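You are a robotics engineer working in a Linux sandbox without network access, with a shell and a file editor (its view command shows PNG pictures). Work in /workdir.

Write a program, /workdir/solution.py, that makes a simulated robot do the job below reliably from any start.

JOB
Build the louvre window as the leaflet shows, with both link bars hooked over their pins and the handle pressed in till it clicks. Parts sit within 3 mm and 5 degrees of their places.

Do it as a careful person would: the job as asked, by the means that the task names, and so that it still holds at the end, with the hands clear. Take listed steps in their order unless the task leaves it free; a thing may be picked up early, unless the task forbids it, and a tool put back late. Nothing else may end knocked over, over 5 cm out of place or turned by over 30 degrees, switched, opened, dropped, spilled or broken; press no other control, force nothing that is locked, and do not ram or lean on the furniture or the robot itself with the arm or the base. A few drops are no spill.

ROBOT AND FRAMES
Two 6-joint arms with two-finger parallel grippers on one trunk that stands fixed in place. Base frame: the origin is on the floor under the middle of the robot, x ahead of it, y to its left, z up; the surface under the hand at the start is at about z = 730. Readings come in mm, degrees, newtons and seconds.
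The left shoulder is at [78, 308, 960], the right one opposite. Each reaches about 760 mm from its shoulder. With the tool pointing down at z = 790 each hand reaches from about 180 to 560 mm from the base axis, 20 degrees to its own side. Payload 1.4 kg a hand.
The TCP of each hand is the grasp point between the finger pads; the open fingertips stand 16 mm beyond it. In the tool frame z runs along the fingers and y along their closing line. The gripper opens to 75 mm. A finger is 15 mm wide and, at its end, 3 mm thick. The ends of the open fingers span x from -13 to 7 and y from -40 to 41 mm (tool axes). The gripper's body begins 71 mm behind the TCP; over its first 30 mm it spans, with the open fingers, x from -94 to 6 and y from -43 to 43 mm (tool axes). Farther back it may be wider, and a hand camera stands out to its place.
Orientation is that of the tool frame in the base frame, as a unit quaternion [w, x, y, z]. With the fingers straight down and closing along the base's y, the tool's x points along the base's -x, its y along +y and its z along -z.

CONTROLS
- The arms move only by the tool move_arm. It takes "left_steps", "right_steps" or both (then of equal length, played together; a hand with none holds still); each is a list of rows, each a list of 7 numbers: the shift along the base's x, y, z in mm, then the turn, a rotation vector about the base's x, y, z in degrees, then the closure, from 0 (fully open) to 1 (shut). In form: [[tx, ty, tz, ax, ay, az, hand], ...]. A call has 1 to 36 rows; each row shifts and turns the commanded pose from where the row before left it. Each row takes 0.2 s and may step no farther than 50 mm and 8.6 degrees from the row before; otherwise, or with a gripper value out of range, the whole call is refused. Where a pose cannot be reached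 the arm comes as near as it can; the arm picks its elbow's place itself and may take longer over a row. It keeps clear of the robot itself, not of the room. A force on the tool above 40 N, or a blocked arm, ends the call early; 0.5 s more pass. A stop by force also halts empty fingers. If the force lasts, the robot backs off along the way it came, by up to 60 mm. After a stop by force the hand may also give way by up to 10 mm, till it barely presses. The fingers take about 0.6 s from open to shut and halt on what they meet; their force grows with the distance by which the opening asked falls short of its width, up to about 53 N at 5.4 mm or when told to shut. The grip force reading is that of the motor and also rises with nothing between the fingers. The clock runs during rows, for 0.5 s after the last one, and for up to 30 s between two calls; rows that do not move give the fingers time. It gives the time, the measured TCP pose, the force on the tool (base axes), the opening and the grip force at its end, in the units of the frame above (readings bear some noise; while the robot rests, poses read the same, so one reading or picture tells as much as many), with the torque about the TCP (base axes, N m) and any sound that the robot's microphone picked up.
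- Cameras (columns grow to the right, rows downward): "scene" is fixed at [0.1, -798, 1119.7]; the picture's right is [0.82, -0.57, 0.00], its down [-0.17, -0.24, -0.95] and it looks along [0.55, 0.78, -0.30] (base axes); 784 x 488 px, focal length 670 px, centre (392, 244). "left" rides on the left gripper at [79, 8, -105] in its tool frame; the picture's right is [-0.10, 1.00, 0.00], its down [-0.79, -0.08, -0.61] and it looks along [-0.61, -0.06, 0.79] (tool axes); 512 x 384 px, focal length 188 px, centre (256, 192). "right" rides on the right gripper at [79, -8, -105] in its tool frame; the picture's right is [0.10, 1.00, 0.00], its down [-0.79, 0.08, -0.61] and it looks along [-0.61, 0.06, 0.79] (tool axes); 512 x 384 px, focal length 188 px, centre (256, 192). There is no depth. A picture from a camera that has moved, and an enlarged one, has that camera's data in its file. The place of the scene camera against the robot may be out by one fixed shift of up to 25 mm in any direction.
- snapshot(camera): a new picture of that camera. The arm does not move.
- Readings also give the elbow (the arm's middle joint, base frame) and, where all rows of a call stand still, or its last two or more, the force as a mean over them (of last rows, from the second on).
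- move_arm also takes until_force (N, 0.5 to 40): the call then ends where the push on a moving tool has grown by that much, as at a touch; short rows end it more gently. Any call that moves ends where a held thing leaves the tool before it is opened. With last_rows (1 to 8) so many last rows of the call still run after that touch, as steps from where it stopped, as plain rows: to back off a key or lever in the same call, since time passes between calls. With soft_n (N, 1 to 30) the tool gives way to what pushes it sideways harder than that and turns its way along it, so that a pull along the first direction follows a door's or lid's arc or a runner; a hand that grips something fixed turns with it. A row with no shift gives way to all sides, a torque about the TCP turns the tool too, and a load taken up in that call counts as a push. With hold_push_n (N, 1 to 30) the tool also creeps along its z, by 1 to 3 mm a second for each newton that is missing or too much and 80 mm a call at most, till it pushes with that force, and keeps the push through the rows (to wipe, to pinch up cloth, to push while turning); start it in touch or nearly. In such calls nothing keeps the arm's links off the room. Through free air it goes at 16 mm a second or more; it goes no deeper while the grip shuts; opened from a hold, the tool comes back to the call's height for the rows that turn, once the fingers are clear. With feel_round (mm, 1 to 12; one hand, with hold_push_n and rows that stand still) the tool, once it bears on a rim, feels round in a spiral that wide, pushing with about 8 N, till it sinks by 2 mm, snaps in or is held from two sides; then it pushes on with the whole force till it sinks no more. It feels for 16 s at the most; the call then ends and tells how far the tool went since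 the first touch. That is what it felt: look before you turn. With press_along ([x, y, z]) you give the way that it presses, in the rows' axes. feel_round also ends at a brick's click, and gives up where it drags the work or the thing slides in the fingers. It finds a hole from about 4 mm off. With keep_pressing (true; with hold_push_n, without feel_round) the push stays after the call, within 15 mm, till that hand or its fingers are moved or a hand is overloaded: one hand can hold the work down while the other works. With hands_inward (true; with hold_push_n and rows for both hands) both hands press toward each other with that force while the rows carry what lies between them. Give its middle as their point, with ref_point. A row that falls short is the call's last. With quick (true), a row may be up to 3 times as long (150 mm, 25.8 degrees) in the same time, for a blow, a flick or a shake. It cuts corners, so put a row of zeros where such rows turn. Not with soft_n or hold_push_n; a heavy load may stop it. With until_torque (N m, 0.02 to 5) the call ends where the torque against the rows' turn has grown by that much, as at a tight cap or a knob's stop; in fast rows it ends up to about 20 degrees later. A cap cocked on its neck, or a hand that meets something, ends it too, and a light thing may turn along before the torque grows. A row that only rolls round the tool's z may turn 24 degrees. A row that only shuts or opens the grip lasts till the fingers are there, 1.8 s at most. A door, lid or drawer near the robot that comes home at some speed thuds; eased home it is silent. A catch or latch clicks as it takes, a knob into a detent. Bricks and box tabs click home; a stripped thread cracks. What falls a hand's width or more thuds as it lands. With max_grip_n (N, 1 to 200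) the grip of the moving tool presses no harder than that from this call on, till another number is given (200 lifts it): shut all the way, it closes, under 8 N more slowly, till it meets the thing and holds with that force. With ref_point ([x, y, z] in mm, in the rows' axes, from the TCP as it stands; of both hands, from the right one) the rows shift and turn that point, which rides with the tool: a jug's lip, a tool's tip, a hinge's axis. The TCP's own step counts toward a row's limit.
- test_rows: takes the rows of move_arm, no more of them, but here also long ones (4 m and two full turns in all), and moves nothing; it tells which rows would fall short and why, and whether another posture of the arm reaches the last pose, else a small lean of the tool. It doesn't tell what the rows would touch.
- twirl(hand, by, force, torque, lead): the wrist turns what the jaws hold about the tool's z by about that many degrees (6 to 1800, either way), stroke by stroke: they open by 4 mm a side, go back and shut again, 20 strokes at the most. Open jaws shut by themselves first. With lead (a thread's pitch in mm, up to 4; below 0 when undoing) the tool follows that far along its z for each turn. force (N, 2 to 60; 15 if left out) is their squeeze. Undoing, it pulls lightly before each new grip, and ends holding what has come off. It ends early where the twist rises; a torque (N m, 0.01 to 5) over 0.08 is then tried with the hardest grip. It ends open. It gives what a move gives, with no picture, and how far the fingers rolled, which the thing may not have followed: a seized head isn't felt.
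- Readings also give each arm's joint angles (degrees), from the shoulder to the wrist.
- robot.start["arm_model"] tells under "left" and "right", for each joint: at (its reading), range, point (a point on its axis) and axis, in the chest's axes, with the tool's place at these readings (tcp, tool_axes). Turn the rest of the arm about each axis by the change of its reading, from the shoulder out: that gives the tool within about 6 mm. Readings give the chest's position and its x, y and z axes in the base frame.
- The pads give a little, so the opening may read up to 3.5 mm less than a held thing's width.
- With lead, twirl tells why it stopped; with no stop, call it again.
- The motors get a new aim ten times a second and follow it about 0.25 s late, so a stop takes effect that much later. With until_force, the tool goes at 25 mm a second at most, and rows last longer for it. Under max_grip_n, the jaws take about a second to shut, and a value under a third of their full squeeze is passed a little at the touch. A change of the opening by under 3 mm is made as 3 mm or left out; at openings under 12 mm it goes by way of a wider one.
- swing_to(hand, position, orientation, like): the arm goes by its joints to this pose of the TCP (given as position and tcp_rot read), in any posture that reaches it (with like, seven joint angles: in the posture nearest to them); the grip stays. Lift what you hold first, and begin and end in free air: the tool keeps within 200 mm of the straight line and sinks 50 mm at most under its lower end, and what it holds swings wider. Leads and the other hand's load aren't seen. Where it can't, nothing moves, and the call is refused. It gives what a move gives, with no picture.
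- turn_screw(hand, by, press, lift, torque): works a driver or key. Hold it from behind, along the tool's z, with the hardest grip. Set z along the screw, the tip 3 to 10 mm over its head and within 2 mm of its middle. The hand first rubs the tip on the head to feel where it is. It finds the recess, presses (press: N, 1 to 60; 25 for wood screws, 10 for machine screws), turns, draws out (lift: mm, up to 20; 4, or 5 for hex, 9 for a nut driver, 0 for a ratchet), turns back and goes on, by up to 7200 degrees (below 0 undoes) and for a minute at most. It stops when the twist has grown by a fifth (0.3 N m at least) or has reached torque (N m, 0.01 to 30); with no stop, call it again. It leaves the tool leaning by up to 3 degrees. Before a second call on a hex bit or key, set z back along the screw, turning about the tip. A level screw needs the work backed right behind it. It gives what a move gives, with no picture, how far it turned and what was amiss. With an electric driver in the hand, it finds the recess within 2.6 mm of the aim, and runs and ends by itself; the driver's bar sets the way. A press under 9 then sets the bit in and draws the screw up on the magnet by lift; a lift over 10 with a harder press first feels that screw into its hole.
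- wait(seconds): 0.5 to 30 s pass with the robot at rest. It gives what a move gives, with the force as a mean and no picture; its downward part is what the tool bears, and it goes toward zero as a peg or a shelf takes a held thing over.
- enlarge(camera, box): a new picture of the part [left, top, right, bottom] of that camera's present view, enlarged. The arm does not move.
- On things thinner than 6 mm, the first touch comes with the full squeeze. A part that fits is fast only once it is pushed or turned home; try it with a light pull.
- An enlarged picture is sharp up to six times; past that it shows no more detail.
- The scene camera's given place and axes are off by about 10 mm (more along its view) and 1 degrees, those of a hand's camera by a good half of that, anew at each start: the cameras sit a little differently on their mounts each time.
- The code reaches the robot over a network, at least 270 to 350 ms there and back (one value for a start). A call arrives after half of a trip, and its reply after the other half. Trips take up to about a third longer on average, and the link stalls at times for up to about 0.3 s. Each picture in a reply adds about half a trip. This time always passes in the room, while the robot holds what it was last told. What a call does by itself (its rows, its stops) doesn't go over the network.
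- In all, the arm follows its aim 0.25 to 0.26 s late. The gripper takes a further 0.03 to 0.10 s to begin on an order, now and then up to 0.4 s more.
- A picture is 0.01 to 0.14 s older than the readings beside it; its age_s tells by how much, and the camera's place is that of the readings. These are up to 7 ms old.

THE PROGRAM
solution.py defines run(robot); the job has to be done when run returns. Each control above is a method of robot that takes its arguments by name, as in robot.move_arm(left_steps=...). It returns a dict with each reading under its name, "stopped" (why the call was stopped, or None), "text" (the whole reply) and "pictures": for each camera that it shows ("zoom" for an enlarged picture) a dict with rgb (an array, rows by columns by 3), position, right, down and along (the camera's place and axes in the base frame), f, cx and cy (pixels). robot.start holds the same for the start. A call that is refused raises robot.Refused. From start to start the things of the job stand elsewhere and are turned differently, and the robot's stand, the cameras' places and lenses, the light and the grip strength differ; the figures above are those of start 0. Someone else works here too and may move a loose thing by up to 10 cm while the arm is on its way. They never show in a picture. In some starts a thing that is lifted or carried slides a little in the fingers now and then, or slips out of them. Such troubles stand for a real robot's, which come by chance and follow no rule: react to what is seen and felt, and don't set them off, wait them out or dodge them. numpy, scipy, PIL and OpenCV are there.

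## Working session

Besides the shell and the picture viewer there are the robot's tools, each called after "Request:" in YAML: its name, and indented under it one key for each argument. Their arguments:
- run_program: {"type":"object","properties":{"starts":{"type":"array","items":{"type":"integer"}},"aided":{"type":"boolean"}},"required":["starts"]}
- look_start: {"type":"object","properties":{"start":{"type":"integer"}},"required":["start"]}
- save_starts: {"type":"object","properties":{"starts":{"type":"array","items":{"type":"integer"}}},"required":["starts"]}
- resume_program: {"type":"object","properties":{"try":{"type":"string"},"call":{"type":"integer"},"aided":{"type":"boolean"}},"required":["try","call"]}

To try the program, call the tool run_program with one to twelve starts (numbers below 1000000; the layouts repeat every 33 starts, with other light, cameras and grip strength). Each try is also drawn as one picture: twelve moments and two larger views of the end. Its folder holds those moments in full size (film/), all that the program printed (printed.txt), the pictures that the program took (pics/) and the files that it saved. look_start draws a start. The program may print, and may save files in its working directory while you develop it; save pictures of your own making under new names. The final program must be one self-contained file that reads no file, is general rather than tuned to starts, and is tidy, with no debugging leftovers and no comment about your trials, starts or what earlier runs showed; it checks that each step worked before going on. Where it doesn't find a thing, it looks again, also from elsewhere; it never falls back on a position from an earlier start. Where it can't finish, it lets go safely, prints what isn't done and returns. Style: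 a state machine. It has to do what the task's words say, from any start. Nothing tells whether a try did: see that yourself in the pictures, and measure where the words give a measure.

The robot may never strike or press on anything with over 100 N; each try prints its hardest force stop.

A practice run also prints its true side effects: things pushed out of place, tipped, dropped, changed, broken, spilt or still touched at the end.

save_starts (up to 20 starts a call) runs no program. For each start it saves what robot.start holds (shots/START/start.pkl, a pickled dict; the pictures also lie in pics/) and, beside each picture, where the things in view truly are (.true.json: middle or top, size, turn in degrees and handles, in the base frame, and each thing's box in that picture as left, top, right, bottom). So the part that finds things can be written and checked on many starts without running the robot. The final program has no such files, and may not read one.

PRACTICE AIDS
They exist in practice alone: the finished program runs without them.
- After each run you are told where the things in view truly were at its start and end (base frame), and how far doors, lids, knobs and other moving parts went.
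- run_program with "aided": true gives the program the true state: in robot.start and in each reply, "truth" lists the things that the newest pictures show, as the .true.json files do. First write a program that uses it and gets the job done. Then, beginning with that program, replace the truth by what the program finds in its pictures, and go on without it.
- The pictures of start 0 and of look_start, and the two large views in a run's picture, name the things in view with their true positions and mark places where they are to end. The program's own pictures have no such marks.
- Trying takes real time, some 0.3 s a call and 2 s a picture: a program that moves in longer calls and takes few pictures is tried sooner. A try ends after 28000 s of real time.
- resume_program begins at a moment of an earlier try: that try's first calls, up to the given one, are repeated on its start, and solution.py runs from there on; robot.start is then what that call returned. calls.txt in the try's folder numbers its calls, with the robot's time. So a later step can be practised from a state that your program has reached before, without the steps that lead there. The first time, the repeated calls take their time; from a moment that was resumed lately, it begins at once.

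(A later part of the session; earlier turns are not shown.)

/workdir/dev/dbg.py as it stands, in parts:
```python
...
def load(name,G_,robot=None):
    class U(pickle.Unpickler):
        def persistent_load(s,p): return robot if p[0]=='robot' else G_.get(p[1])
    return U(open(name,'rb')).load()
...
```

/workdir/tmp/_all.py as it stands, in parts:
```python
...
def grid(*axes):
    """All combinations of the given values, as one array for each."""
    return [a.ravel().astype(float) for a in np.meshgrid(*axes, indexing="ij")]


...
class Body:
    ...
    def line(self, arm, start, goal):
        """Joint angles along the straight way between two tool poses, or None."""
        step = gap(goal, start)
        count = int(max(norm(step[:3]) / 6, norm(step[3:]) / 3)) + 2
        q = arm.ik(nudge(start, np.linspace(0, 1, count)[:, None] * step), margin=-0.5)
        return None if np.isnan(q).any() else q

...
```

```bash
cd /workdir && cat src/g_plans.py
```

```text
# ---------------------------------------------------------------- grasps and plans

FINGERTIP, BACK_OFF, HANDOVER_COST = 16.0, 48.0, 120.0
CLOSING = {"x": turn("z", 90) @ turn("x", 180), "y": turn("x", 180), "z": turn("x", 90)}
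Pinch = collections.namedtuple("Pinch", "centre axis width angles beyond cost")


class Kind:
    """A kind of part: its shape, the turns that leave it the same, and the ways to hold it.

    A pinch has the pads close on a point along an axis, from several angles, with the tips so far beyond the point.
    The part comes out of its rack by lift. It is lined up at rise above its seat, begins to go in at entry above
    it, and is pressed home with force.
    """

    def __init__(self, name, shape, symmetries, pinches, lift, rise, entry, force):
        self.name, self.shape, self.symmetries = name, shape, np.reshape(symmetries, (-1, 4, 4))
        self.lift, self.rise, self.entry, self.force = lift, rise, entry, force
        rows = [(S @ shift(*pinch.centre) @ CLOSING[pinch.axis] @ turn("y", angle) @ turn("z", flip)
                 @ shift(0, 0, pinch.beyond - FINGERTIP), pinch.width, pinch.cost)
                for pinch in pinches for S in self.symmetries for angle in pinch.angles for flip in (0, 180)]
        grasps, widths, costs = map(np.array, zip(*rows))
        keep = np.zeros(len(rows), bool)
        keep[np.unique(grasps.round(2).reshape(-1, 16) + 0.0, axis=0, return_index=True)[1]] = True
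        keep &= Thing(shape, np.eye(4)).clearance(carry(grasps, hand_balls(widths + 2))) > 0
        self.grasps, self.widths, self.costs = grasps[keep], widths[keep], costs[keep]

    def pairs(self):
        """For each two grasps, the cost of having both on the part at once."""
        return np.array([self.beside(grasp) for grasp in self.grasps])

    def beside(self, grasp):
        """For each grasp, the cost of taking it while another hand has this one."""
        room = hand_room(carry(inv(grasp) @ self.grasps, hand_balls(self.widths + 16)))
        facing = self.grasps[:, :3, 2] @ grasp[:3, 2]
        return np.where((room > 3) & (facing < 0.55), 8 * np.maximum(14 - room, 0) + 20 * np.maximum(facing, 0), np.inf)


@functools.cache
def hand_field():
    """Distances from a hand with any opening up to 50 mm, on a grid of 4 mm in the tool's axes."""
    balls = hand_balls(np.array([8, 30, 50])).reshape(-1, 4)
    points = block(*(np.arange(-a, b, 4) for a, b in ((140, 148), (100, 104), (240, 60))))
    return np.concatenate([(cdist(some, balls[:, :3]) - balls[:, 3]).min(1)
                           for some in np.array_split(points, 40)]).reshape(72, 51, 75)


def hand_room(balls):
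    """The least distance from a hand to each set of balls, which are given in its tool's axes."""
    cells = np.clip(((balls[..., :3] + [140, 100, 240]) / 4).round().astype(int), 0, [71, 50, 74])
    outside = norm(balls[..., :3] + [140, 100, 240] - 4 * cells)
    return (np.hypot(hand_field()[cells[..., 0], cells[..., 1], cells[..., 2]].clip(0), outside) - balls[..., 3]).min(-1)


AROUND, ABOVE = range(0, 360, 15), range(-60, 61, 12)
CLIPS = Kind("clip", CLIP, np.eye(4), [
    Pinch((0, 0, 38), "x", 32.5, AROUND, 7, 0), Pinch((0, 0, 27), "x", 32.5, AROUND, 7, 12),
    Pinch((-7, 0, 77), "y", 12, range(-108, 109, 12), 9, 0), Pinch((10, 0, 34), "y", 16, range(0, 360, 30), 7, 10),
    Pinch((-7, 0, 6), "y", 12, range(135, 286, 15), 7, 10)], lift=30, rise=58, entry=26, force=30)
SLATS = Kind("slat", SLAT, [turn("z", a) @ shift(0, 0, 50) @ turn("x", b) @ shift(0, 0, -50) for a in (0, 180) for b in (0, 180)], [
    Pinch((0, 0, 82), "y", 5, ABOVE, 14, 0), Pinch((35, 0, 82), "y", 5, ABOVE, 14, 25),
    Pinch((70, 0, 82), "y", 5, ABOVE, 14, 70), Pinch((86, 0, 50), "y", 5, (-120, -90, -60, 60, 90, 120), 14, 80)],
    lift=50, rise=108, entry=86.5, force=10)
BARS = Kind("link bar", BAR, turn("z", [0, 180]), [
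    Pinch((44, 0, 16), "y", 4, ABOVE, 7, 0), Pinch((32, 0, 16), "y", 4, ABOVE, 7, 5), Pinch((56, 0, 16), "y", 4, ABOVE, 7, 12),
    Pinch((0, 0, 14), "y", 4, range(0, 360, 30), 7, 0), Pinch((0, 0, 12), "z", 24, range(-30, 211, 30), 2, 30)],
    lift=25, rise=46, entry=15, force=12)
HANDLES = Kind("handle", HANDLE, turn("z", np.arange(0, 360, 20)), [
    Pinch((0, 0, 62), "y", 17, range(0, 121, 15), 9, 0), Pinch((0, 0, 20), "y", 8, (90, 120, 150, 180), 5, 20)],
    lift=28, rise=42, entry=BUSH_TOP - HANDLE_Z, force=30)

Step = collections.namedtuple("Step", "kind seat name")
STEPS = (
    [Step(CLIPS, shift(side * JAMB, y, 4) @ turn("z", 90 - 90 * side), f"a clip in the jamb {word} the bush")
     for side, word in ((-1, "without"), (1, "with")) for y in (SOCKET_PITCH, 0, -SOCKET_PITCH)]
    + [Step(SLATS, shift(0, y, 7.5), "a slat") for y in (SOCKET_PITCH, 0, -SOCKET_PITCH)]
    + [Step(BARS, shift(side * BAR_X, 0, PIN_Z + 7 - NOTCH_TOP) @ turn("z", 90), "a link bar") for side in (-1, 1)]
    + [Step(HANDLES, shift(*BUSH, HANDLE_Z), "the handle")])
Pick = collections.namedtuple("Pick", "cost arm part grasp width opening")


class Planner(Scene):
    """Chooses grasps, and the hands that a part goes through on the way to its seat."""

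    def strain(self, arm, q):
        """The cost of postures near the joints' limits; the first axis runs over the poses of one movement."""
        return np.nan_to_num(70 * np.exp(-arm.room(q).min(0) / 6), nan=np.inf)

    def placings(self, arm, step, grasps, widths):
        """The cost of seating the part with each grasp, in each of its equal poses."""
        seats = self.frame.T @ step.seat @ step.kind.symmetries
        tools, widths = seats @ grasps[:, None], np.repeat(widths[:, None], len(seats), 1)
        lean = np.degrees(np.arccos(np.clip(-tools[..., 2, 2], -1, 1)))
        lifts = shift(0, 0, np.array([0, 0.5, 1]) * step.kind.rise)[:, None, None]
        q = arm.ik(np.concatenate([lifts @ tools, [tools @ shift(0, 0, -35)]]), margin=0)
        costs = self.strain(arm, q) + lean ** 2 / 40 + np.where(lean > 66, np.inf, 0)
        if step.kind is CLIPS:
            costs += 15 * (grasps[:, 0, 0] < 0)[:, None]
        if step.kind is HANDLES:
            costs[costs > np.sort(costs, 1)[:, 1:2]] = np.inf
        open_ = np.isfinite(costs)
        q = q[:, open_]
        balls = arm.balls(q, widths[open_] + 10)
        pressing = arm.room(q[0] + arm.yielding(q[0], -step.kind.force * UP, arm.fk(q[0])[..., :3, 3]))
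        room = np.min([self.clearance(balls, most=6).min(0), arm.own_room(q, balls).min(0), 3 * pressing], 0)
        costs[open_] += np.where(room > 0.5, 6 * np.maximum(6 - room, 0), np.inf)
        return costs

    def prospects(self, step):
        """For each arm and grasp, the cost of getting the part seated from there, with up to two handovers."""
        kind = step.kind
        values = {arm: self.placings(arm, step, kind.grasps, kind.widths).min(1) + kind.costs for arm in self.arms}
        for _ in range(2):
            values = {arm: np.minimum(values[arm], HANDOVER_COST + kind.costs + (kind.pairs + values[self.other(arm)]).min(1))
                      for arm in self.arms}
        return values

    def pickings(self, arm, kind, part, values):
        """The best way for the arm to pick the part up, given what each grasp is worth afterwards; or None."""
        index, roll, lift = grid(np.flatnonzero(np.isfinite(values)), (-8, 0, 8), (0, 2, 4))
        index = index.astype(int)
        tools = shift(0, 0, lift) @ part.T @ kind.grasps[index] @ shift(0, 0, 9) @ turn("x", roll) @ shift(0, 0, -9)
        away = [tools @ shift(0, 0, -back) for back in (0, 14, BACK_OFF)]
        q = arm.ik(np.array([*away, shift(0, 0, kind.lift) @ tools]), margin=0)
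        costs = values[index] + self.strain(arm, q) + 30 * (1 + tools[:, 2, 2]) + 1.2 * np.abs(roll) + 9 * lift
        costs += self.random.uniform(0, 25 * part.failures, len(costs))
        best = np.flatnonzero(np.isfinite(costs) & (tools[:, 2, 2] < 0))
        best = best[np.argsort(costs[best])[:500]]
        index, tools, q, costs = index[best], tools[best], q[:, best], costs[best]
        widths, soft, picks = kind.widths[index], self.loose(CLIP), []
        for margin, cost in ((12, 0), (7, 12), (4, 35)) if len(best) else ():
            balls = arm.balls(q[[0, 0, 1, 2]], widths + 2 * margin * np.array([[0], [1], [1], [1]]))
            hard = self.clearance(balls, [part, *soft], 0).min(0)
            beside = self.clearance(balls[1] + [0, 0, 6, 0], [part, *soft], 5)
            others = np.min([np.full(len(best), 30)] + [thing.clearance(balls, 4).min(0) for thing in soft if thing is not part], 0)
            total = costs + cost + 8 * np.maximum(5 - beside, 0) + 14 * np.maximum(4 - others, 0)
            total[(hard < -1.2) | (others < -2.5) | (arm.own_room(q[[0, 0, 1, 2]], balls).min(0) < 0)] = np.inf
            k = total.argmin()
            if np.isfinite(total[k]):
                picks.append(Pick(total[k], arm, part, inv(part.T) @ tools[k], widths[k], widths[k] + 2 * margin))
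        return min(picks, key=lambda pick: pick.cost, default=None)

    def burden(self, part):
        """The cost of taking a part that others lie on, or that was hard to make out or to pick."""
        raised = np.array([part.balls + [0, 0, h, 0] for h in (0, 6, 14, 24)])
        rooms = [thing.clearance(raised) for thing in self.loose(CLIP) if thing is not part]
        covered = sum(room[1:].min() < min(room[0] - 1.5, -1) for room in rooms)
        return 150 * covered + 400 * max(SURE + 0.08 - part.merit, 0) + 60 * part.failures

    def choose(self, step):
        """The best pick for a step among the loose parts, or None."""
        values, picks = self.prospects(step), []
        for part in self.loose(step.kind.shape):
            for arm in self.arms:
                pick = self.pickings(arm, step.kind, part, values[arm])
                if pick:
                    picks.append(pick._replace(cost=pick.cost + self.burden(part)))
        dbg.log("picks", [(p.arm.side, p.part.centre.round(), int(p.cost)) for p in picks])  #DEV
        return min(picks, key=lambda pick: pick.cost, default=None)

    def meeting(self, giver, kind, grasp, width):
        """Joint angles at which the other hand can come in to this grasp on the giver's part, with their cost."""
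        taker, count = self.other(giver), 30000
        axes = Rotation.random(count, self.random).as_matrix()
        places = self.random.uniform([250, -170, TABLE + 130], [480, 200, TABLE + 300], (count, 3))
        parts = pose(axes, places) @ shift(*-kind.shape.centre)
        parts = parts[np.isfinite(giver.ik(parts @ inv(giver.grip), margin=6)[:, 0])]
        ways = shift(0, 0, [[0], [-BACK_OFF]])
        gives, takes = giver.ik(parts @ inv(giver.grip) @ ways, margin=6), taker.ik(parts @ grasp @ ways, margin=6)
        costs = (self.strain(giver, gives) + self.strain(taker, takes) + 0.2 * (parts[:, 2, 3] - TABLE)
                 + 0.2 * (norm(gives[0] - giver.q) + norm(takes[0] - Calibration.USUAL)))
        for k in np.argsort(costs)[:min(60, np.isfinite(costs).sum())]:
            one, two = self.balls(giver, gives[:, k]), taker.balls(takes[:, k], width + 24)
            links = sum(map(len, LINK_BALLS))
            apart = min(between(one[0, :links], two[0]), between(two[0, :links], one[0]))
            rooms = [self.clearance(one).min(), self.clearance(two).min(), apart - 10, between(one[0], two[1]) + 12,
                     giver.own_room(gives[:, k], one).min() + 20, taker.own_room(takes[:, k], two).min() + 20]
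            if min(rooms) > 25:
                return costs[k], gives[0, k], takes[1, k]
        return None

    def plan_handover(self, giver, step):
        """The other hand's grasp, its width, and the joint angles of both arms as that hand comes in."""
        kind, plans = step.kind, []
        costs = kind.beside(inv(giver.grip)) + self.prospects(step)[self.other(giver)]
        for tried, k in enumerate(np.argsort(costs)[:min(24, np.isfinite(costs).sum())]):
            if plans and tried >= 5:
                break
            meeting = self.meeting(giver, kind, kind.grasps[k], kind.widths[k])
            if meeting:
                plans.append((costs[k] + meeting[0], kind.grasps[k], kind.widths[k], *meeting[1:]))
        if not plans:
            raise Setback(f"the {kind.name} can't be passed to the other hand")
        return min(plans, key=lambda plan: plan[0])[1:]
```

```bash
cd /workdir && cat src/h_skills.py src/i_machine.py probe5.py dev/dbg.py
```

```text
# ---------------------------------------------------------------- handling parts

IN_HAND = np.array([4, 0.7, 4, 0.8, 5, 0.8])


def squared(grip, shape):
    """A part's pose in the hand once the pads have turned it flat and brought it to the middle."""
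    axis = grip[:3, np.abs(grip[1, :3]).argmax()]
    spin = Rotation.align_vectors([[0, np.sign(axis[1]), 0]], [axis])[0].as_rotvec(degrees=True)
    grip = nudge(grip, [0, 0, 0, *spin], np.array([0, 0, 9.0]))
    return shift(0, -put(grip, shape.centre)[1], 0) @ grip


class Fitter(Planner):
    """Picks parts up, passes them from hand to hand, and seats them."""

    def reach(self, arm, q):
        """Takes the arm to these joint angles; the other one steps aside if it is in the way."""
        other = self.other(arm)
        if between(self.balls(arm, fill([arm.q, q], 12)), self.balls(other)).min() < 60:
            self.travel({other: REST, arm: q})
        else:
            self.travel({arm: q})

    def back_off(self, arm, distance=BACK_OFF):
        self.glide(arm, arm.tool @ shift(0, 0, -distance), speed=20)

    def release(self, arm, spare=12.0):
        """Opens the hand by so much on each side."""
        arm.held = None
        self.set_fingers(arm, arm.width + 2 * spare)

    def close_in(self, arm, part, grasp, width):
        """Takes the open hand in to the grasp and shuts it."""
        goal, opening = part.T @ grasp, FULL_OPENING * (1 - arm.closure)
        self.settle(arm, goal @ shift(0, 0, -20), within=1.8)
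        self.glide(arm, goal, speed=8)
        short = -put(inv(goal), arm.tool[:3, 3])[2]
        if short < 5:
            self.set_fingers(arm, 0)
        dbg.log("closed", arm.side, "short %.1f" % short, "width", arm.opening, width, gap(arm.tool, goal))  #DEV
        if short >= 5 or not max(width - 4.5, 0.3) < arm.opening < width + 3:
            self.set_fingers(arm, opening)
            self.back_off(arm)
            raise Setback("the fingers did not close on the part as they should")
        arm.held, arm.width, arm.grip = part, width, squared(inv(arm.tool) @ part.T, part.shape)

    def pick(self, kind, pick):
        """Picks a loose part up, after a last look from just in front of it."""
        arm, part = pick.arm, pick.part
        arm.closure = 1 - pick.opening / FULL_OPENING
        self.reach(arm, arm.ik(part.T @ pick.grasp @ shift(0, 0, -BACK_OFF), margin=-1))
        view, before = self.look(arm, part.corners), part.T
        outlines = refit([view], part, np.array([3, 3, 2.5, 2.5, 2.5, 3]), self.random, others=self.solids())
        dbg.fit("pick", outlines, part, before)  #DEV
        if support(outlines)[0] < 0.5:
            part.T, part.merit = before, 0.0
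            raise Setback(f"the {kind.name} is not where it was")
        part.failures += 1
        self.close_in(arm, part, pick.grasp, pick.width)
        self.things.remove(part)
        self.glide(arm, shift(0, 0, kind.lift) @ arm.tool, speed=12)

    def hand_over(self, giver, step):
        """Passes the held part to the other hand."""
        taker, part = self.other(giver), giver.held
        grasp, width, giving, taking = self.plan_handover(giver, step)
        taker.closure = 1 - (width + 28) / FULL_OPENING
        self.travel({giver: giving, taker: taking})
        view, before = self.look(taker, part.corners), part.T
        outlines = refit([view], part, np.array([4, 4, 4, 3, 3, 3]), self.random)
        dbg.fit("handover", outlines, part, before)  #DEV
        seen = Thing(part.shape, part.T if support(outlines)[0] > 0.55 else before)
        self.close_in(taker, seen, grasp, width)
        self.release(giver)
        taker.held = part
        self.back_off(giver)

    # -- seating

    def move_frame(self, T):
        self.frame.T = T
        for part in self.seated():
            part.T = T @ part.seat

    def seated(self):
        return [thing for thing in self.things if thing.seat is not None]

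    def goal(self, arm, step, x=0.0, y=0.0, z=0.0):
        """The tool's pose that brings the held part to this offset from its seat."""
        return self.frame.T @ step.seat @ shift(x, y, z) @ inv(arm.grip)

    def offset(self, part, step):
        """Where the corners of a part are, from their places when it is seated."""
        return put(inv(self.frame.T @ step.seat), part.corners) - part.shape.corners

    def watch(self, arm, step, q):
        """Joint angles from which the other hand sees the seat from the side, while this arm is at q."""
        watcher, seat = self.other(arm), self.frame.T @ step.seat
        points = put(seat @ shift(0, 0, step.kind.entry), step.kind.shape.corners)
        side = arm.fk(q)[:3, 1]
        q = self.vantage(watcher, points, (220, 400), lambda directions, _: 450 * (1 - np.abs(directions @ side)),
                         self.balls(arm, q, load=False), skip=self.seated())
        return REST if q is None else q

    def frame_views(self, arm, points, others=()):
        """Pictures of the points from this hand and the other, set by the frame and the parts in it."""
        views = []
        for each in (arm, self.other(arm)):
            view = self.look(each, points, margin=30)
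            things = [self.frame, *(part for part in self.seated() if part.shape is CLIP)]
            outlines = register(view, things, 3 * CAMERA_DOUBT, self.random, others)
            share, length = support(outlines)
            dbg.fit("frame " + each.side, outlines, view, view.T_read)  #DEV
            if share > 0.5 and length > 200:
                views.append(view)
            elif each is arm:
                raise Setback("the frame is not where it was")
        return views

    def gauge(self, arm, step, doubt):
        """Measures with both cameras where the frame is for this arm, and how the part sits in its hand."""
        part = arm.held
        points = np.vstack([part.corners, put(self.frame.T @ step.seat, part.shape.corners)])
        views = self.frame_views(arm, points, [part])
        world = arm.camera(arm.motors) @ inv(views[0].T)
        self.move_frame(world @ self.frame.T)
        for view in views:
            view.T = world @ view.T
        before = part.T
        outlines = refit(views, part, doubt, self.random, arm.tool[:3, :3], self.solids())
        dbg.fit("held", outlines, part, before, self.frame)  #DEV
        if support(outlines)[0] < 0.4:
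            raise Setback(f"the {step.kind.name} can't be made out in the hand")
        arm.grip = inv(arm.tool) @ part.T

    def line_up(self, arm, step):
        """Brings the held part to just above the way into its seat."""
        kind, inward = step.kind, -1.0 if step.kind is CLIPS else 0.0
        q = arm.ik(self.goal(arm, step, 4 * inward, 0, kind.rise), margin=-1)
        self.travel({self.other(arm): self.watch(arm, step, q), arm: q})
        self.gauge(arm, step, IN_HAND)
        self.glide(arm, self.goal(arm, step, 4 * inward, 0, kind.rise - 8), self.goal(arm, step, 3 * inward, 0, kind.entry + 8))
        for _ in range(3):
            self.settle(arm, self.goal(arm, step, inward, 0, kind.entry + 5), within=0.8)
            self.gauge(arm, step, IN_HAND / 2)
            miss = self.offset(arm.held, step) - [inward, 0, kind.entry + 5]
            dbg.log("miss", np.abs(miss).max(0), miss.mean(0))  #DEV
            if np.abs(miss).max() < 2:
                return

    def press(self, arm, goal, force):
        """Bears down at a pose with a force, eases off again, and tells whether it clicked."""
        q, self.heard = arm.ik(goal, margin=-1), ""
        lead = arm.yielding(q, -force * UP, arm.held.centre)
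        self.follow({arm: np.linspace(arm.q, q + lead, 8)[1:]}, rest=2, free=False)
        self.send({arm: np.linspace(arm.aim, arm.motors, 4)[1:]})
        return bool(self.heard)

    def insert(self, arm, step):
        """Lowers the lined-up part into its seat and presses it home."""
        kind, part = step.kind, arm.held
        self.glide(arm, self.goal(arm, step, z=kind.entry + 2), self.goal(arm, step, z=kind.entry - 12), speed=4, free=False)
        dbg.log("entered", self.offset(part, step).mean(0), arm.force)  #DEV
        if self.offset(part, step)[:, 2].mean() > kind.entry - 6:
            self.glide(arm, self.goal(arm, step, z=kind.entry + 6))
            raise Setback(f"the {kind.name} does not go in")
        self.glide(arm, self.goal(arm, step), speed=9, free=False)
        dbg.log("lowered", self.offset(part, step).mean(0), arm.force)  #DEV
        clicked = self.press(arm, self.goal(arm, step), kind.force)
        dbg.log("pressed", clicked, self.offset(part, step).mean(0), arm.force)  #DEV
        self.release(arm, 5)
        self.things.append(part)
        self.back_off(arm, 35)
        return part

    def check(self, arm, step, part):
        """Looks at a part that was let go in its seat; returns how far its corners are off."""
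        part.T = before = self.frame.T @ step.seat
        views = self.frame_views(arm, part.corners, [part])
        outlines = refit(views, part, np.array([1.5, 1.5, 3, 2, 2, 2]), self.random, others=self.solids())
        dbg.fit("seated", outlines, part, before, self.frame)  #DEV
        part.seat = step.seat
        miss = self.offset(part, step)
        self.move_frame(heading(UP, self.frame.T[:3, 0], [*self.frame.T[:2, 3], TABLE]))
        return miss


# ---------------------------------------------------------------- the state machine

class Job(Fitter):
    """Each state is a method that does one stage of the work and returns the next state."""

    def __init__(self, robot):
        super().__init__(robot)
        self.steps, self.setbacks = list(STEPS), 0

    @property
    def step(self):
        return self.steps[0]

    @property
    def holder(self):
        return next((arm for arm in self.arms if arm.held), None)

    def calibrating(self):
        self.locate_frame()
        for arm in self.arms:
            self.sight_fingers(arm)
        return self.surveying

    def surveying(self):
        self.survey()
        return self.picking

    def picking(self):
        pick = self.choose(self.step)
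        if pick is None:
            dbg.log("SKIP", self.steps.pop(0).name)  #DEV
            return self.picking if self.steps else None
        if pick.part.merit < SURE and self.step.kind is CLIPS:
            self.inspect(pick.arm, pick.part.centre, CLIP, 4)
            self.setbacks += 0.5
            return self.picking
        self.pick(self.step.kind, pick)
        return self.routing

    def routing(self):
        arm, kind = self.holder, self.step.kind
        costs = self.placings(arm, self.step, inv(arm.grip)[None], np.array([arm.width]))[0]
        dbg.log("routing", arm.side, costs.min())  #DEV
        if costs.min() > 200:
            return self.passing
        arm.grip = arm.grip @ inv(kind.symmetries[costs.argmin()])
        return self.seating

    def passing(self):
        self.hand_over(self.holder, self.step)
        return self.routing

    def seating(self):
        arm = self.holder
        self.line_up(arm, self.step)
        part = self.insert(arm, self.step)
        self.check(arm, self.step, part)
        self.steps.pop(0)
        return self.picking if self.steps else None

    def recovering(self):
        return self.routing if self.holder else self.picking


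def run(robot):
    job, state = dbg.start(robot, globals())  #DEV
    while state and job.setbacks < 8:
        dbg.state(job, state)  #DEV
        try:
            state = state()
        except Setback as setback:
            print("setback:", setback)
            job.setbacks += 1
            state = job.recovering
    dbg.state(job, job.recovering)  #DEV
def run(robot):
    import pickle
    dbg.G=globals(); dbg.begin(robot); S=Body(robot); rng=np.random.default_rng(1); log=[]
    def go(aims,tag,rest=0):
        S.send({a:np.atleast_2d(x) for a,x in zip(S.arms,aims)},rest)
        log.append((tag,[(a.aim.copy(),a.motors.copy(),a.force.copy()) for a in S.arms]))
    for q in ([5,25,85,62,95,20.],[-5,42,62,45,75,-30.]):
        q=np.array(q); go([np.linspace(a.aim,q,14)[1:] for a in S.arms],'far')
        for k in range(3): go([a.aim for a in S.arms],'zero')
        for k in range(22): go([q+rng.normal(size=6)*.6 for a in S.arms],'rand')
        for s in (1,-1):
            for k in range(8): go([a.aim+s*.25 for a in S.arms],'ramp')
        for k in range(8): go([np.linspace(a.aim,q+rng.normal(size=6)*.6,5)[1:] for a in S.arms],'slow',2)
        for k in range(10):
            go([np.array([q+d*m for m in (2.5,2.5,-1.6,-1.6,1.1,1.1,-.7,-.7,.4,.4,-.2,0)]) for d in [np.array([.5,1,.7,.7,.7,.7])]*2],'dither')
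            q=q+rng.normal(size=6)*.4
        for k in range(10):
            d=np.array([1,-1,1,-1,1,1.]); q=q+rng.normal(size=6)*.4
            go([np.array([q+d*m for m in (2,2,1.2,.6,.2,0)])]*2,'oneway')
    pickle.dump(log,open('dyn.pkl','wb'))
import numpy as np, cv2, pickle, sys, os, time
def draw(view,outlines=(),scale=2,gam=0.7,mask=False,text=None):
    im=(255*(view.rgb/255.)**gam).astype('uint8')
    if mask: im[view.blocked<9999]=(im[view.blocked<9999]*.6+[90,0,0]).astype('uint8')
    im=cv2.resize(im,None,fx=scale,fy=scale,interpolation=cv2.INTER_CUBIC)
    for o in outlines:
        if o.view is not view: continue
        good=np.exp(-o.offset**2/(0.8**2+(0.5*o.scale)**2))*np.minimum(2*o.strength,1)>.4 if hasattr(o,'offset') else np.ones(len(o.pixels),bool)
        for p,g in zip((o.pixels+.5)*scale-.5,good): cv2.circle(im,tuple(int(round(a*16)) for a in p),int(8+4*scale),(0,255,0) if g else (255,0,255),-1,cv2.LINE_AA,4)
    if text: cv2.putText(im,text,(4,14),0,.45,(255,255,0),1,cv2.LINE_AA)
    return im
def show(ims,cols,path='/workdir/tmp/s1.png'):
    H=max(i.shape[0] for i in ims);W=max(i.shape[1] for i in ims); S=np.zeros((H*((len(ims)+cols-1)//cols),W*cols,3),'uint8')
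    for k,i in enumerate(ims): S[(k//cols)*H:(k//cols)*H+i.shape[0],(k%cols)*W:(k%cols)*W+i.shape[1]]=i
    cv2.imwrite(path,S[...,::-1])
VIEWS=[]; T0=time.time(); LIVE=False
def begin(robot):
    global LIVE; LIVE=True
    np.set_printoptions(suppress=True,linewidth=220,precision=1)
    sys.stdout=open('out.txt','w',buffering=1)
def log(*a):
    print('[%4d]'%(time.time()-T0),*a)
def seen(view):
    view.n=len(VIEWS); view.T_read=view.T.copy(); view.truth=TRUTH; VIEWS.append(view)
def moved(body,plans,done):
    if LIVE:
        for arm,rows in plans.items():
            g=arm.fk(rows[-1]); log('   move',arm.side,len(rows),'to',g[:3,3],'err',arm.tool[:3,3]-g[:3,3],'dq',arm.q-rows[-1],'F',arm.force,'w',arm.opening,'' if done else 'STOPPED')
def save(name,obj):
    import __main__,types
    class P(pickle.Pickler):
        def persistent_id(s,o):
            if type(o).__name__=='Robot' or type(o).__name__=='Mock': return ('robot',)
            if isinstance(o,type) and o.__name__ in G and G[o.__name__] is o: return ('g',o.__name__)
            if type(o).__name__=='Shape':
                for k,v in G.items():
                    if v is o: return ('g',k)
            return None
    P(open(name,'wb')).dump(obj)
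def load(name,G_,robot=None):
    class U(pickle.Unpickler):
        def persistent_load(s,p): return robot if p[0]=='robot' else G_.get(p[1])
    return U(open(name,'rb')).load()
G={}
CALLS=0; TRUTH=[]; FITS=0
def called(method,reply):
    global CALLS,TRUTH; CALLS+=1
    if reply.get('truth') and reply.get('pictures'): TRUTH=reply['truth']
    t=reply.get('text','')
    for l in t.splitlines():
        if LIVE and any(w in l for w in('click','thud','sound','crack','stopped')): log('   HEARD',CALLS,l[:230])
def start(robot,G_):
    global G,CALLS; G=G_; begin(robot); os.makedirs('st',exist_ok=True); os.makedirs('fit',exist_ok=True)
    if 'scene' not in (robot.start.get('pictures') or {}):
        name=open('/workdir/tmp/resume.txt').read().split()
        job,state,CALLS=load(name[0],G,robot); log('resumed',name,state,CALLS)
        for arm in job.arms: arm.read(robot.start)
        return job,getattr(job,name[1] if len(name)>1 else state)
    job=G['Job'](robot); return job,job.calibrating
def state(job,state):
    log('STATE',state.__name__,'call',CALLS,'step',12-len(job.steps))
    w=job.wide_views; job.wide_views=[]; job.calibration.cov=None
    save('st/%03d_%s.pkl'%(CALLS,state.__name__),(job,state.__name__,CALLS)); job.wide_views=w
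NAME={'CLIP':'slat clip','SLAT':'glass slat','BAR':'link bar','HANDLE':'louvre handle'}
def fit(tag,outlines,item,before,frame=None):
    global FITS; FITS+=1
    if not LIVE: return
    sh,ln=G['support'](outlines); extra=''; views=list({id(o.view):o.view for o in outlines}.values())
    c=G['shift'](*item.shape.centre) if hasattr(item,'shape') else np.eye(4)
    if hasattr(item,'shape'):
        n=[v for k,v in NAME.items() if G[k] is item.shape][0]; T=[t for v in views for t in v.truth if t['name']==n]
        if T:
            t=min(T,key=lambda t:np.linalg.norm(item.centre-t['centre'])); e=item.centre-t['centre']; extra='| err %s'%e
            F=[t for v in views for t in v.truth if t['name']=='louvre frame']
            if frame and F:
                Ft=G['shift'](*F[0]['centre'][:2],730)@G['turn']('z',F[0]['yaw'])
                extra='| in frame %s true %s tilt %s yaw %s'%(G['put'](G['inv'](frame.T),item.centre),G['put'](G['inv'](Ft),np.array(t['centre'],float)),t['tilt'],(t['yaw']-F[0]['yaw']+180)%360-180)
    log('FIT',FITS,tag,'%.2f %d'%(sh,ln),G['gap'](item.T@c,before@c),extra)
    for k,v in enumerate(views): cv2.imwrite('fit/%03d_%d.jpg'%(FITS,k),draw(v,outlines,1.5,text='%d %s %s'%(FITS,tag,v.arm.side))[...,::-1])
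    for v in views: v.masks={}
    save('fit/%03d.pkl'%FITS,(tag,views,item,before,frame))
```

```bash
cd /workdir && cat > tmp/dyn.py <<'E'
import pickle,numpy as np,sys
np.set_printoptions(suppress=True,linewidth=220,precision=2)
for st in (36,57):
    L=pickle.load(open(f'runs/020_start{st}/dyn.pkl','rb'))
    tags=np.array([t for t,_ in L]); post=np.cumsum(tags=='far')
    for a in (0,1):
        aim=np.array([x[a][0] for _,x in L]); mot=np.array([x[a][1] for _,x in L])
        for p in (1,2):
            print('start',st,'arm',a,'posture',p)
            for tag in ('far','zero','rand','slow','dither','oneway'):
                m=(tags==tag)&(post==p); e=(mot-aim)[m]
                print('  %-7s mean'%tag,e.mean(0),'sd',e.std(0))
E
python tmp/dyn.py
```

```text
start 36 arm 0 posture 1
  far     mean [-0.09 -0.49  0.71  0.02 -0.49 -0.13] sd [0. 0. 0. 0. 0. 0.]
  zero    mean [-0.12 -0.48  0.68  0.01 -0.5  -0.1 ] sd [0.01 0.01 0.02 0.01 0.01 0.  ]
  rand    mean [ 0.06 -0.    0.02  0.08 -0.04 -0.03] sd [0.24 0.52 0.4  0.25 0.22 0.19]
  slow    mean [-0.1   0.3  -0.13  0.2  -0.03 -0.2 ] sd [0.15 0.4  0.3  0.16 0.29 0.15]
  dither  mean [ 0.02  0.17 -0.02  0.09  0.01 -0.06] sd [0.06 0.24 0.23 0.17 0.1  0.1 ]
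  oneway  mean [ 0.1  -0.54  0.34 -0.19  0.28  0.07] sd [0.07 0.1  0.24 0.2  0.12 0.12]
start 36 arm 0 posture 2
  far     mean [ 0.01 -0.68  0.2   0.77  0.31  0.32] sd [0. 0. 0. 0. 0. 0.]
  zero    mean [ 0.02 -0.69  0.19  0.77  0.39  0.39] sd [0.   0.   0.   0.01 0.   0.  ]
  rand    mean [-0.13  0.31 -0.85  0.85  0.01 -0.23] sd [0.21 0.75 0.81 0.44 0.29 0.26]
  slow    mean [-0.11  0.6  -0.82  0.62  0.09 -0.28] sd [0.15 0.5  0.36 0.39 0.25 0.12]
  dither  mean [-0.07  0.38 -0.56  0.45  0.1  -0.13] sd [0.06 0.4  0.43 0.3  0.09 0.11]
  oneway  mean [ 0.21 -0.5  -0.03  0.12  0.49  0.19] sd [0.05 0.1  0.24 0.2  0.18 0.11]
start 36 arm 1 posture 1
  far     mean [ 0.12 -0.28  0.44  0.12 -0.27 -0.03] sd [0. 0. 0. 0. 0. 0.]
  zero    mean [ 0.1  -0.26  0.43  0.09 -0.31 -0.1 ] sd [0. 0. 0. 0. 0. 0.]
  rand    mean [ 0.01  0.08  0.08  0.14 -0.    0.01] sd [0.22 0.37 0.39 0.3  0.28 0.25]
  slow    mean [-0.04  0.2   0.11  0.07 -0.06 -0.07] sd [0.16 0.29 0.28 0.32 0.25 0.12]
  dither  mean [-0.13  0.24  0.11 -0.06 -0.03 -0.26] sd [0.15 0.25 0.34 0.14 0.14 0.12]
  oneway  mean [ 0.14 -0.73  0.73 -0.52  0.34  0.2 ] sd [0.06 0.15 0.19 0.16 0.09 0.09]
start 36 arm 1 posture 2
  far     mean [-0.03 -0.31 -0.49  0.92  0.31 -0.  ] sd [0. 0. 0. 0. 0. 0.]
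  zero    mean [-0.03 -0.37 -0.44  0.87  0.33 -0.01] sd [0.01 0.02 0.02 0.02 0.02 0.  ]
  rand    mean [-0.15  0.25  0.13  0.02 -0.03 -0.09] sd [0.23 0.5  0.69 0.46 0.31 0.25]
  slow    mean [-0.12  0.35 -0.17  0.28 -0.08 -0.27] sd [0.18 0.51 0.25 0.24 0.22 0.28]
  dither  mean [-0.14  0.33 -0.35  0.38 -0.07 -0.15] sd [0.1  0.33 0.23 0.16 0.08 0.1 ]
  oneway  mean [ 0.07 -0.62  0.51 -0.2   0.33  0.2 ] sd [0.08 0.25 0.4  0.26 0.13 0.07]
start 57 arm 0 posture 1
  far     mean [ 0.03 -0.62 -0.03  0.7  -0.47  0.26] sd [0. 0. 0. 0. 0. 0.]
  zero    mean [ 0.03 -0.64 -0.04  0.71 -0.41  0.29] sd [0. 0. 0. 0. 0. 0.]
  rand    mean [-0.07 -0.01 -0.05  0.13 -0.06 -0.07] sd [0.19 0.47 0.23 0.24 0.22 0.18]
  slow    mean [-0.02  0.4   0.01  0.12 -0.12 -0.07] sd [0.14 0.48 0.28 0.24 0.21 0.22]
  dither  mean [-0.09  0.22  0.05  0.12  0.01 -0.18] sd [0.1  0.17 0.19 0.16 0.12 0.15]
  oneway  mean [ 0.06 -0.58  0.29 -0.08  0.27  0.11] sd [0.09 0.15 0.18 0.16 0.14 0.14]
start 57 arm 0 posture 2
  far     mean [-0.01 -0.83  0.41  0.42  0.26 -0.02] sd [0. 0. 0. 0. 0. 0.]
  zero    mean [-0.   -0.77  0.41  0.42  0.31  0.  ] sd [0.   0.04 0.01 0.   0.01 0.  ]
  rand    mean [-0.09  0.19 -0.26  0.36  0.15 -0.21] sd [0.16 0.71 0.44 0.4  0.23 0.24]
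  slow    mean [-0.1   0.51 -0.67  0.62  0.13 -0.24] sd [0.14 0.5  0.24 0.24 0.14 0.16]
  dither  mean [-0.03  0.05 -0.2   0.38  0.18 -0.18] sd [0.06 0.27 0.32 0.27 0.09 0.08]
  oneway  mean [ 0.09 -0.56  0.04  0.17  0.44  0.1 ] sd [0.05 0.19 0.22 0.24 0.1  0.18]
start 57 arm 1 posture 1
  far     mean [-0.07 -0.57  0.49  0.37 -0.41 -0.08] sd [0. 0. 0. 0. 0. 0.]
  zero    mean [-0.11 -0.56  0.46  0.2  -0.41  0.01] sd [0. 0. 0. 0. 0. 0.]
  rand    mean [-0.06 -0.09  0.25  0.04 -0.03 -0.1 ] sd [0.17 0.32 0.3  0.26 0.2  0.26]
  slow    mean [ 0.02  0.44  0.04 -0.04 -0.02  0.01] sd [0.17 0.27 0.17 0.29 0.3  0.18]
  dither  mean [-0.05  0.15  0.35 -0.15 -0.05 -0.09] sd [0.09 0.2  0.25 0.16 0.1  0.1 ]
  oneway  mean [ 0.1  -0.68  0.61 -0.3   0.3   0.23] sd [0.09 0.14 0.22 0.22 0.11 0.13]
start 57 arm 1 posture 2
  far     mean [ 0.41 -0.44 -0.23  0.69  0.41  0.51] sd [0. 0. 0. 0. 0. 0.]
  zero    mean [ 0.3  -0.4  -0.22  0.59  0.41  0.51] sd [0. 0. 0. 0. 0. 0.]
  rand    mean [-0.1   0.31 -0.09  0.24 -0.   -0.02] sd [0.17 0.58 0.49 0.35 0.28 0.27]
  slow    mean [-0.13  0.2  -0.17  0.27  0.   -0.25] sd [0.18 0.51 0.25 0.27 0.24 0.26]
  dither  mean [-0.07  0.11 -0.23  0.25  0.04 -0.05] sd [0.08 0.35 0.35 0.19 0.11 0.13]
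  oneway  mean [ 0.15 -0.72  0.56 -0.2   0.47  0.2 ] sd [0.06 0.15 0.28 0.16 0.13 0.1 ]
```

```bash
cd /workdir && cat > tmp/dyn2.py <<'E'
import pickle,numpy as np,sys
import matplotlib; matplotlib.use('Agg'); import matplotlib.pyplot as plt
st=int(sys.argv[1]); a=int(sys.argv[2])
L=pickle.load(open(f'runs/020_start{st}/dyn.pkl','rb'))
tags=np.array([t for t,_ in L]); post=np.cumsum(tags=='far')
aim=np.array([x[a][0] for _,x in L]); mot=np.array([x[a][1] for _,x in L])
f,ax=plt.subplots(6,2,figsize=(18,12))
for p in (1,2):
    m=post==p
    for j in range(6):
        ax[j,p-1].plot(aim[m,j],'.-',lw=.6); ax[j,p-1].plot(mot[m,j],'.-',lw=.6); ax[j,p-1].grid()
plt.tight_layout(); plt.savefig('tmp/s1.png',dpi=80)
E
python tmp/dyn2.py 36 0 || echo nompl
```

```text
nomplTraceback (most recent call last):
  File "/workdir/tmp/dyn2.py", line 2, in <module>
    import matplotlib; matplotlib.use('Agg'); import matplotlib.pyplot as plt
    ^^^^^^^^^^^^^^^^^
ModuleNotFoundError: No module named 'matplotlib'
```

```bash
cd /workdir && cat > tmp/dyn2.py <<'E'
import pickle,numpy as np,sys,cv2
st=int(sys.argv[1]); a=int(sys.argv[2])
L=pickle.load(open(f'runs/020_start{st}/dyn.pkl','rb'))
tags=np.array([t for t,_ in L]); post=np.cumsum(tags=='far')
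aim=np.array([x[a][0] for _,x in L]); mot=np.array([x[a][1] for _,x in L])
im=np.full((6*170,1500,3),255,'uint8')
for p in (1,2):
    m=post==p
    for j in range(6):
        c=aim[m,j].mean()
        for v in range(-2,3): cv2.line(im,((p-1)*750,int(170*j+85-v*33)),(p*750-15,int(170*j+85-v*33)),(225,225,225))
        for y,col in ((aim[m,j],(255,0,0)),(mot[m,j],(0,0,255))):
            P=np.c_[(p-1)*750+8+np.arange(len(y))*10.3,170*j+85-(y-c)*33].astype(np.int32)
            cv2.polylines(im,[P],False,col,1,cv2.LINE_AA)
            for q in P: cv2.circle(im,tuple(map(int,q)),2,col,-1)
cv2.imwrite('tmp/s1.png',im)
E
python tmp/dyn2.py 36 0
```

```text
(no output)
```

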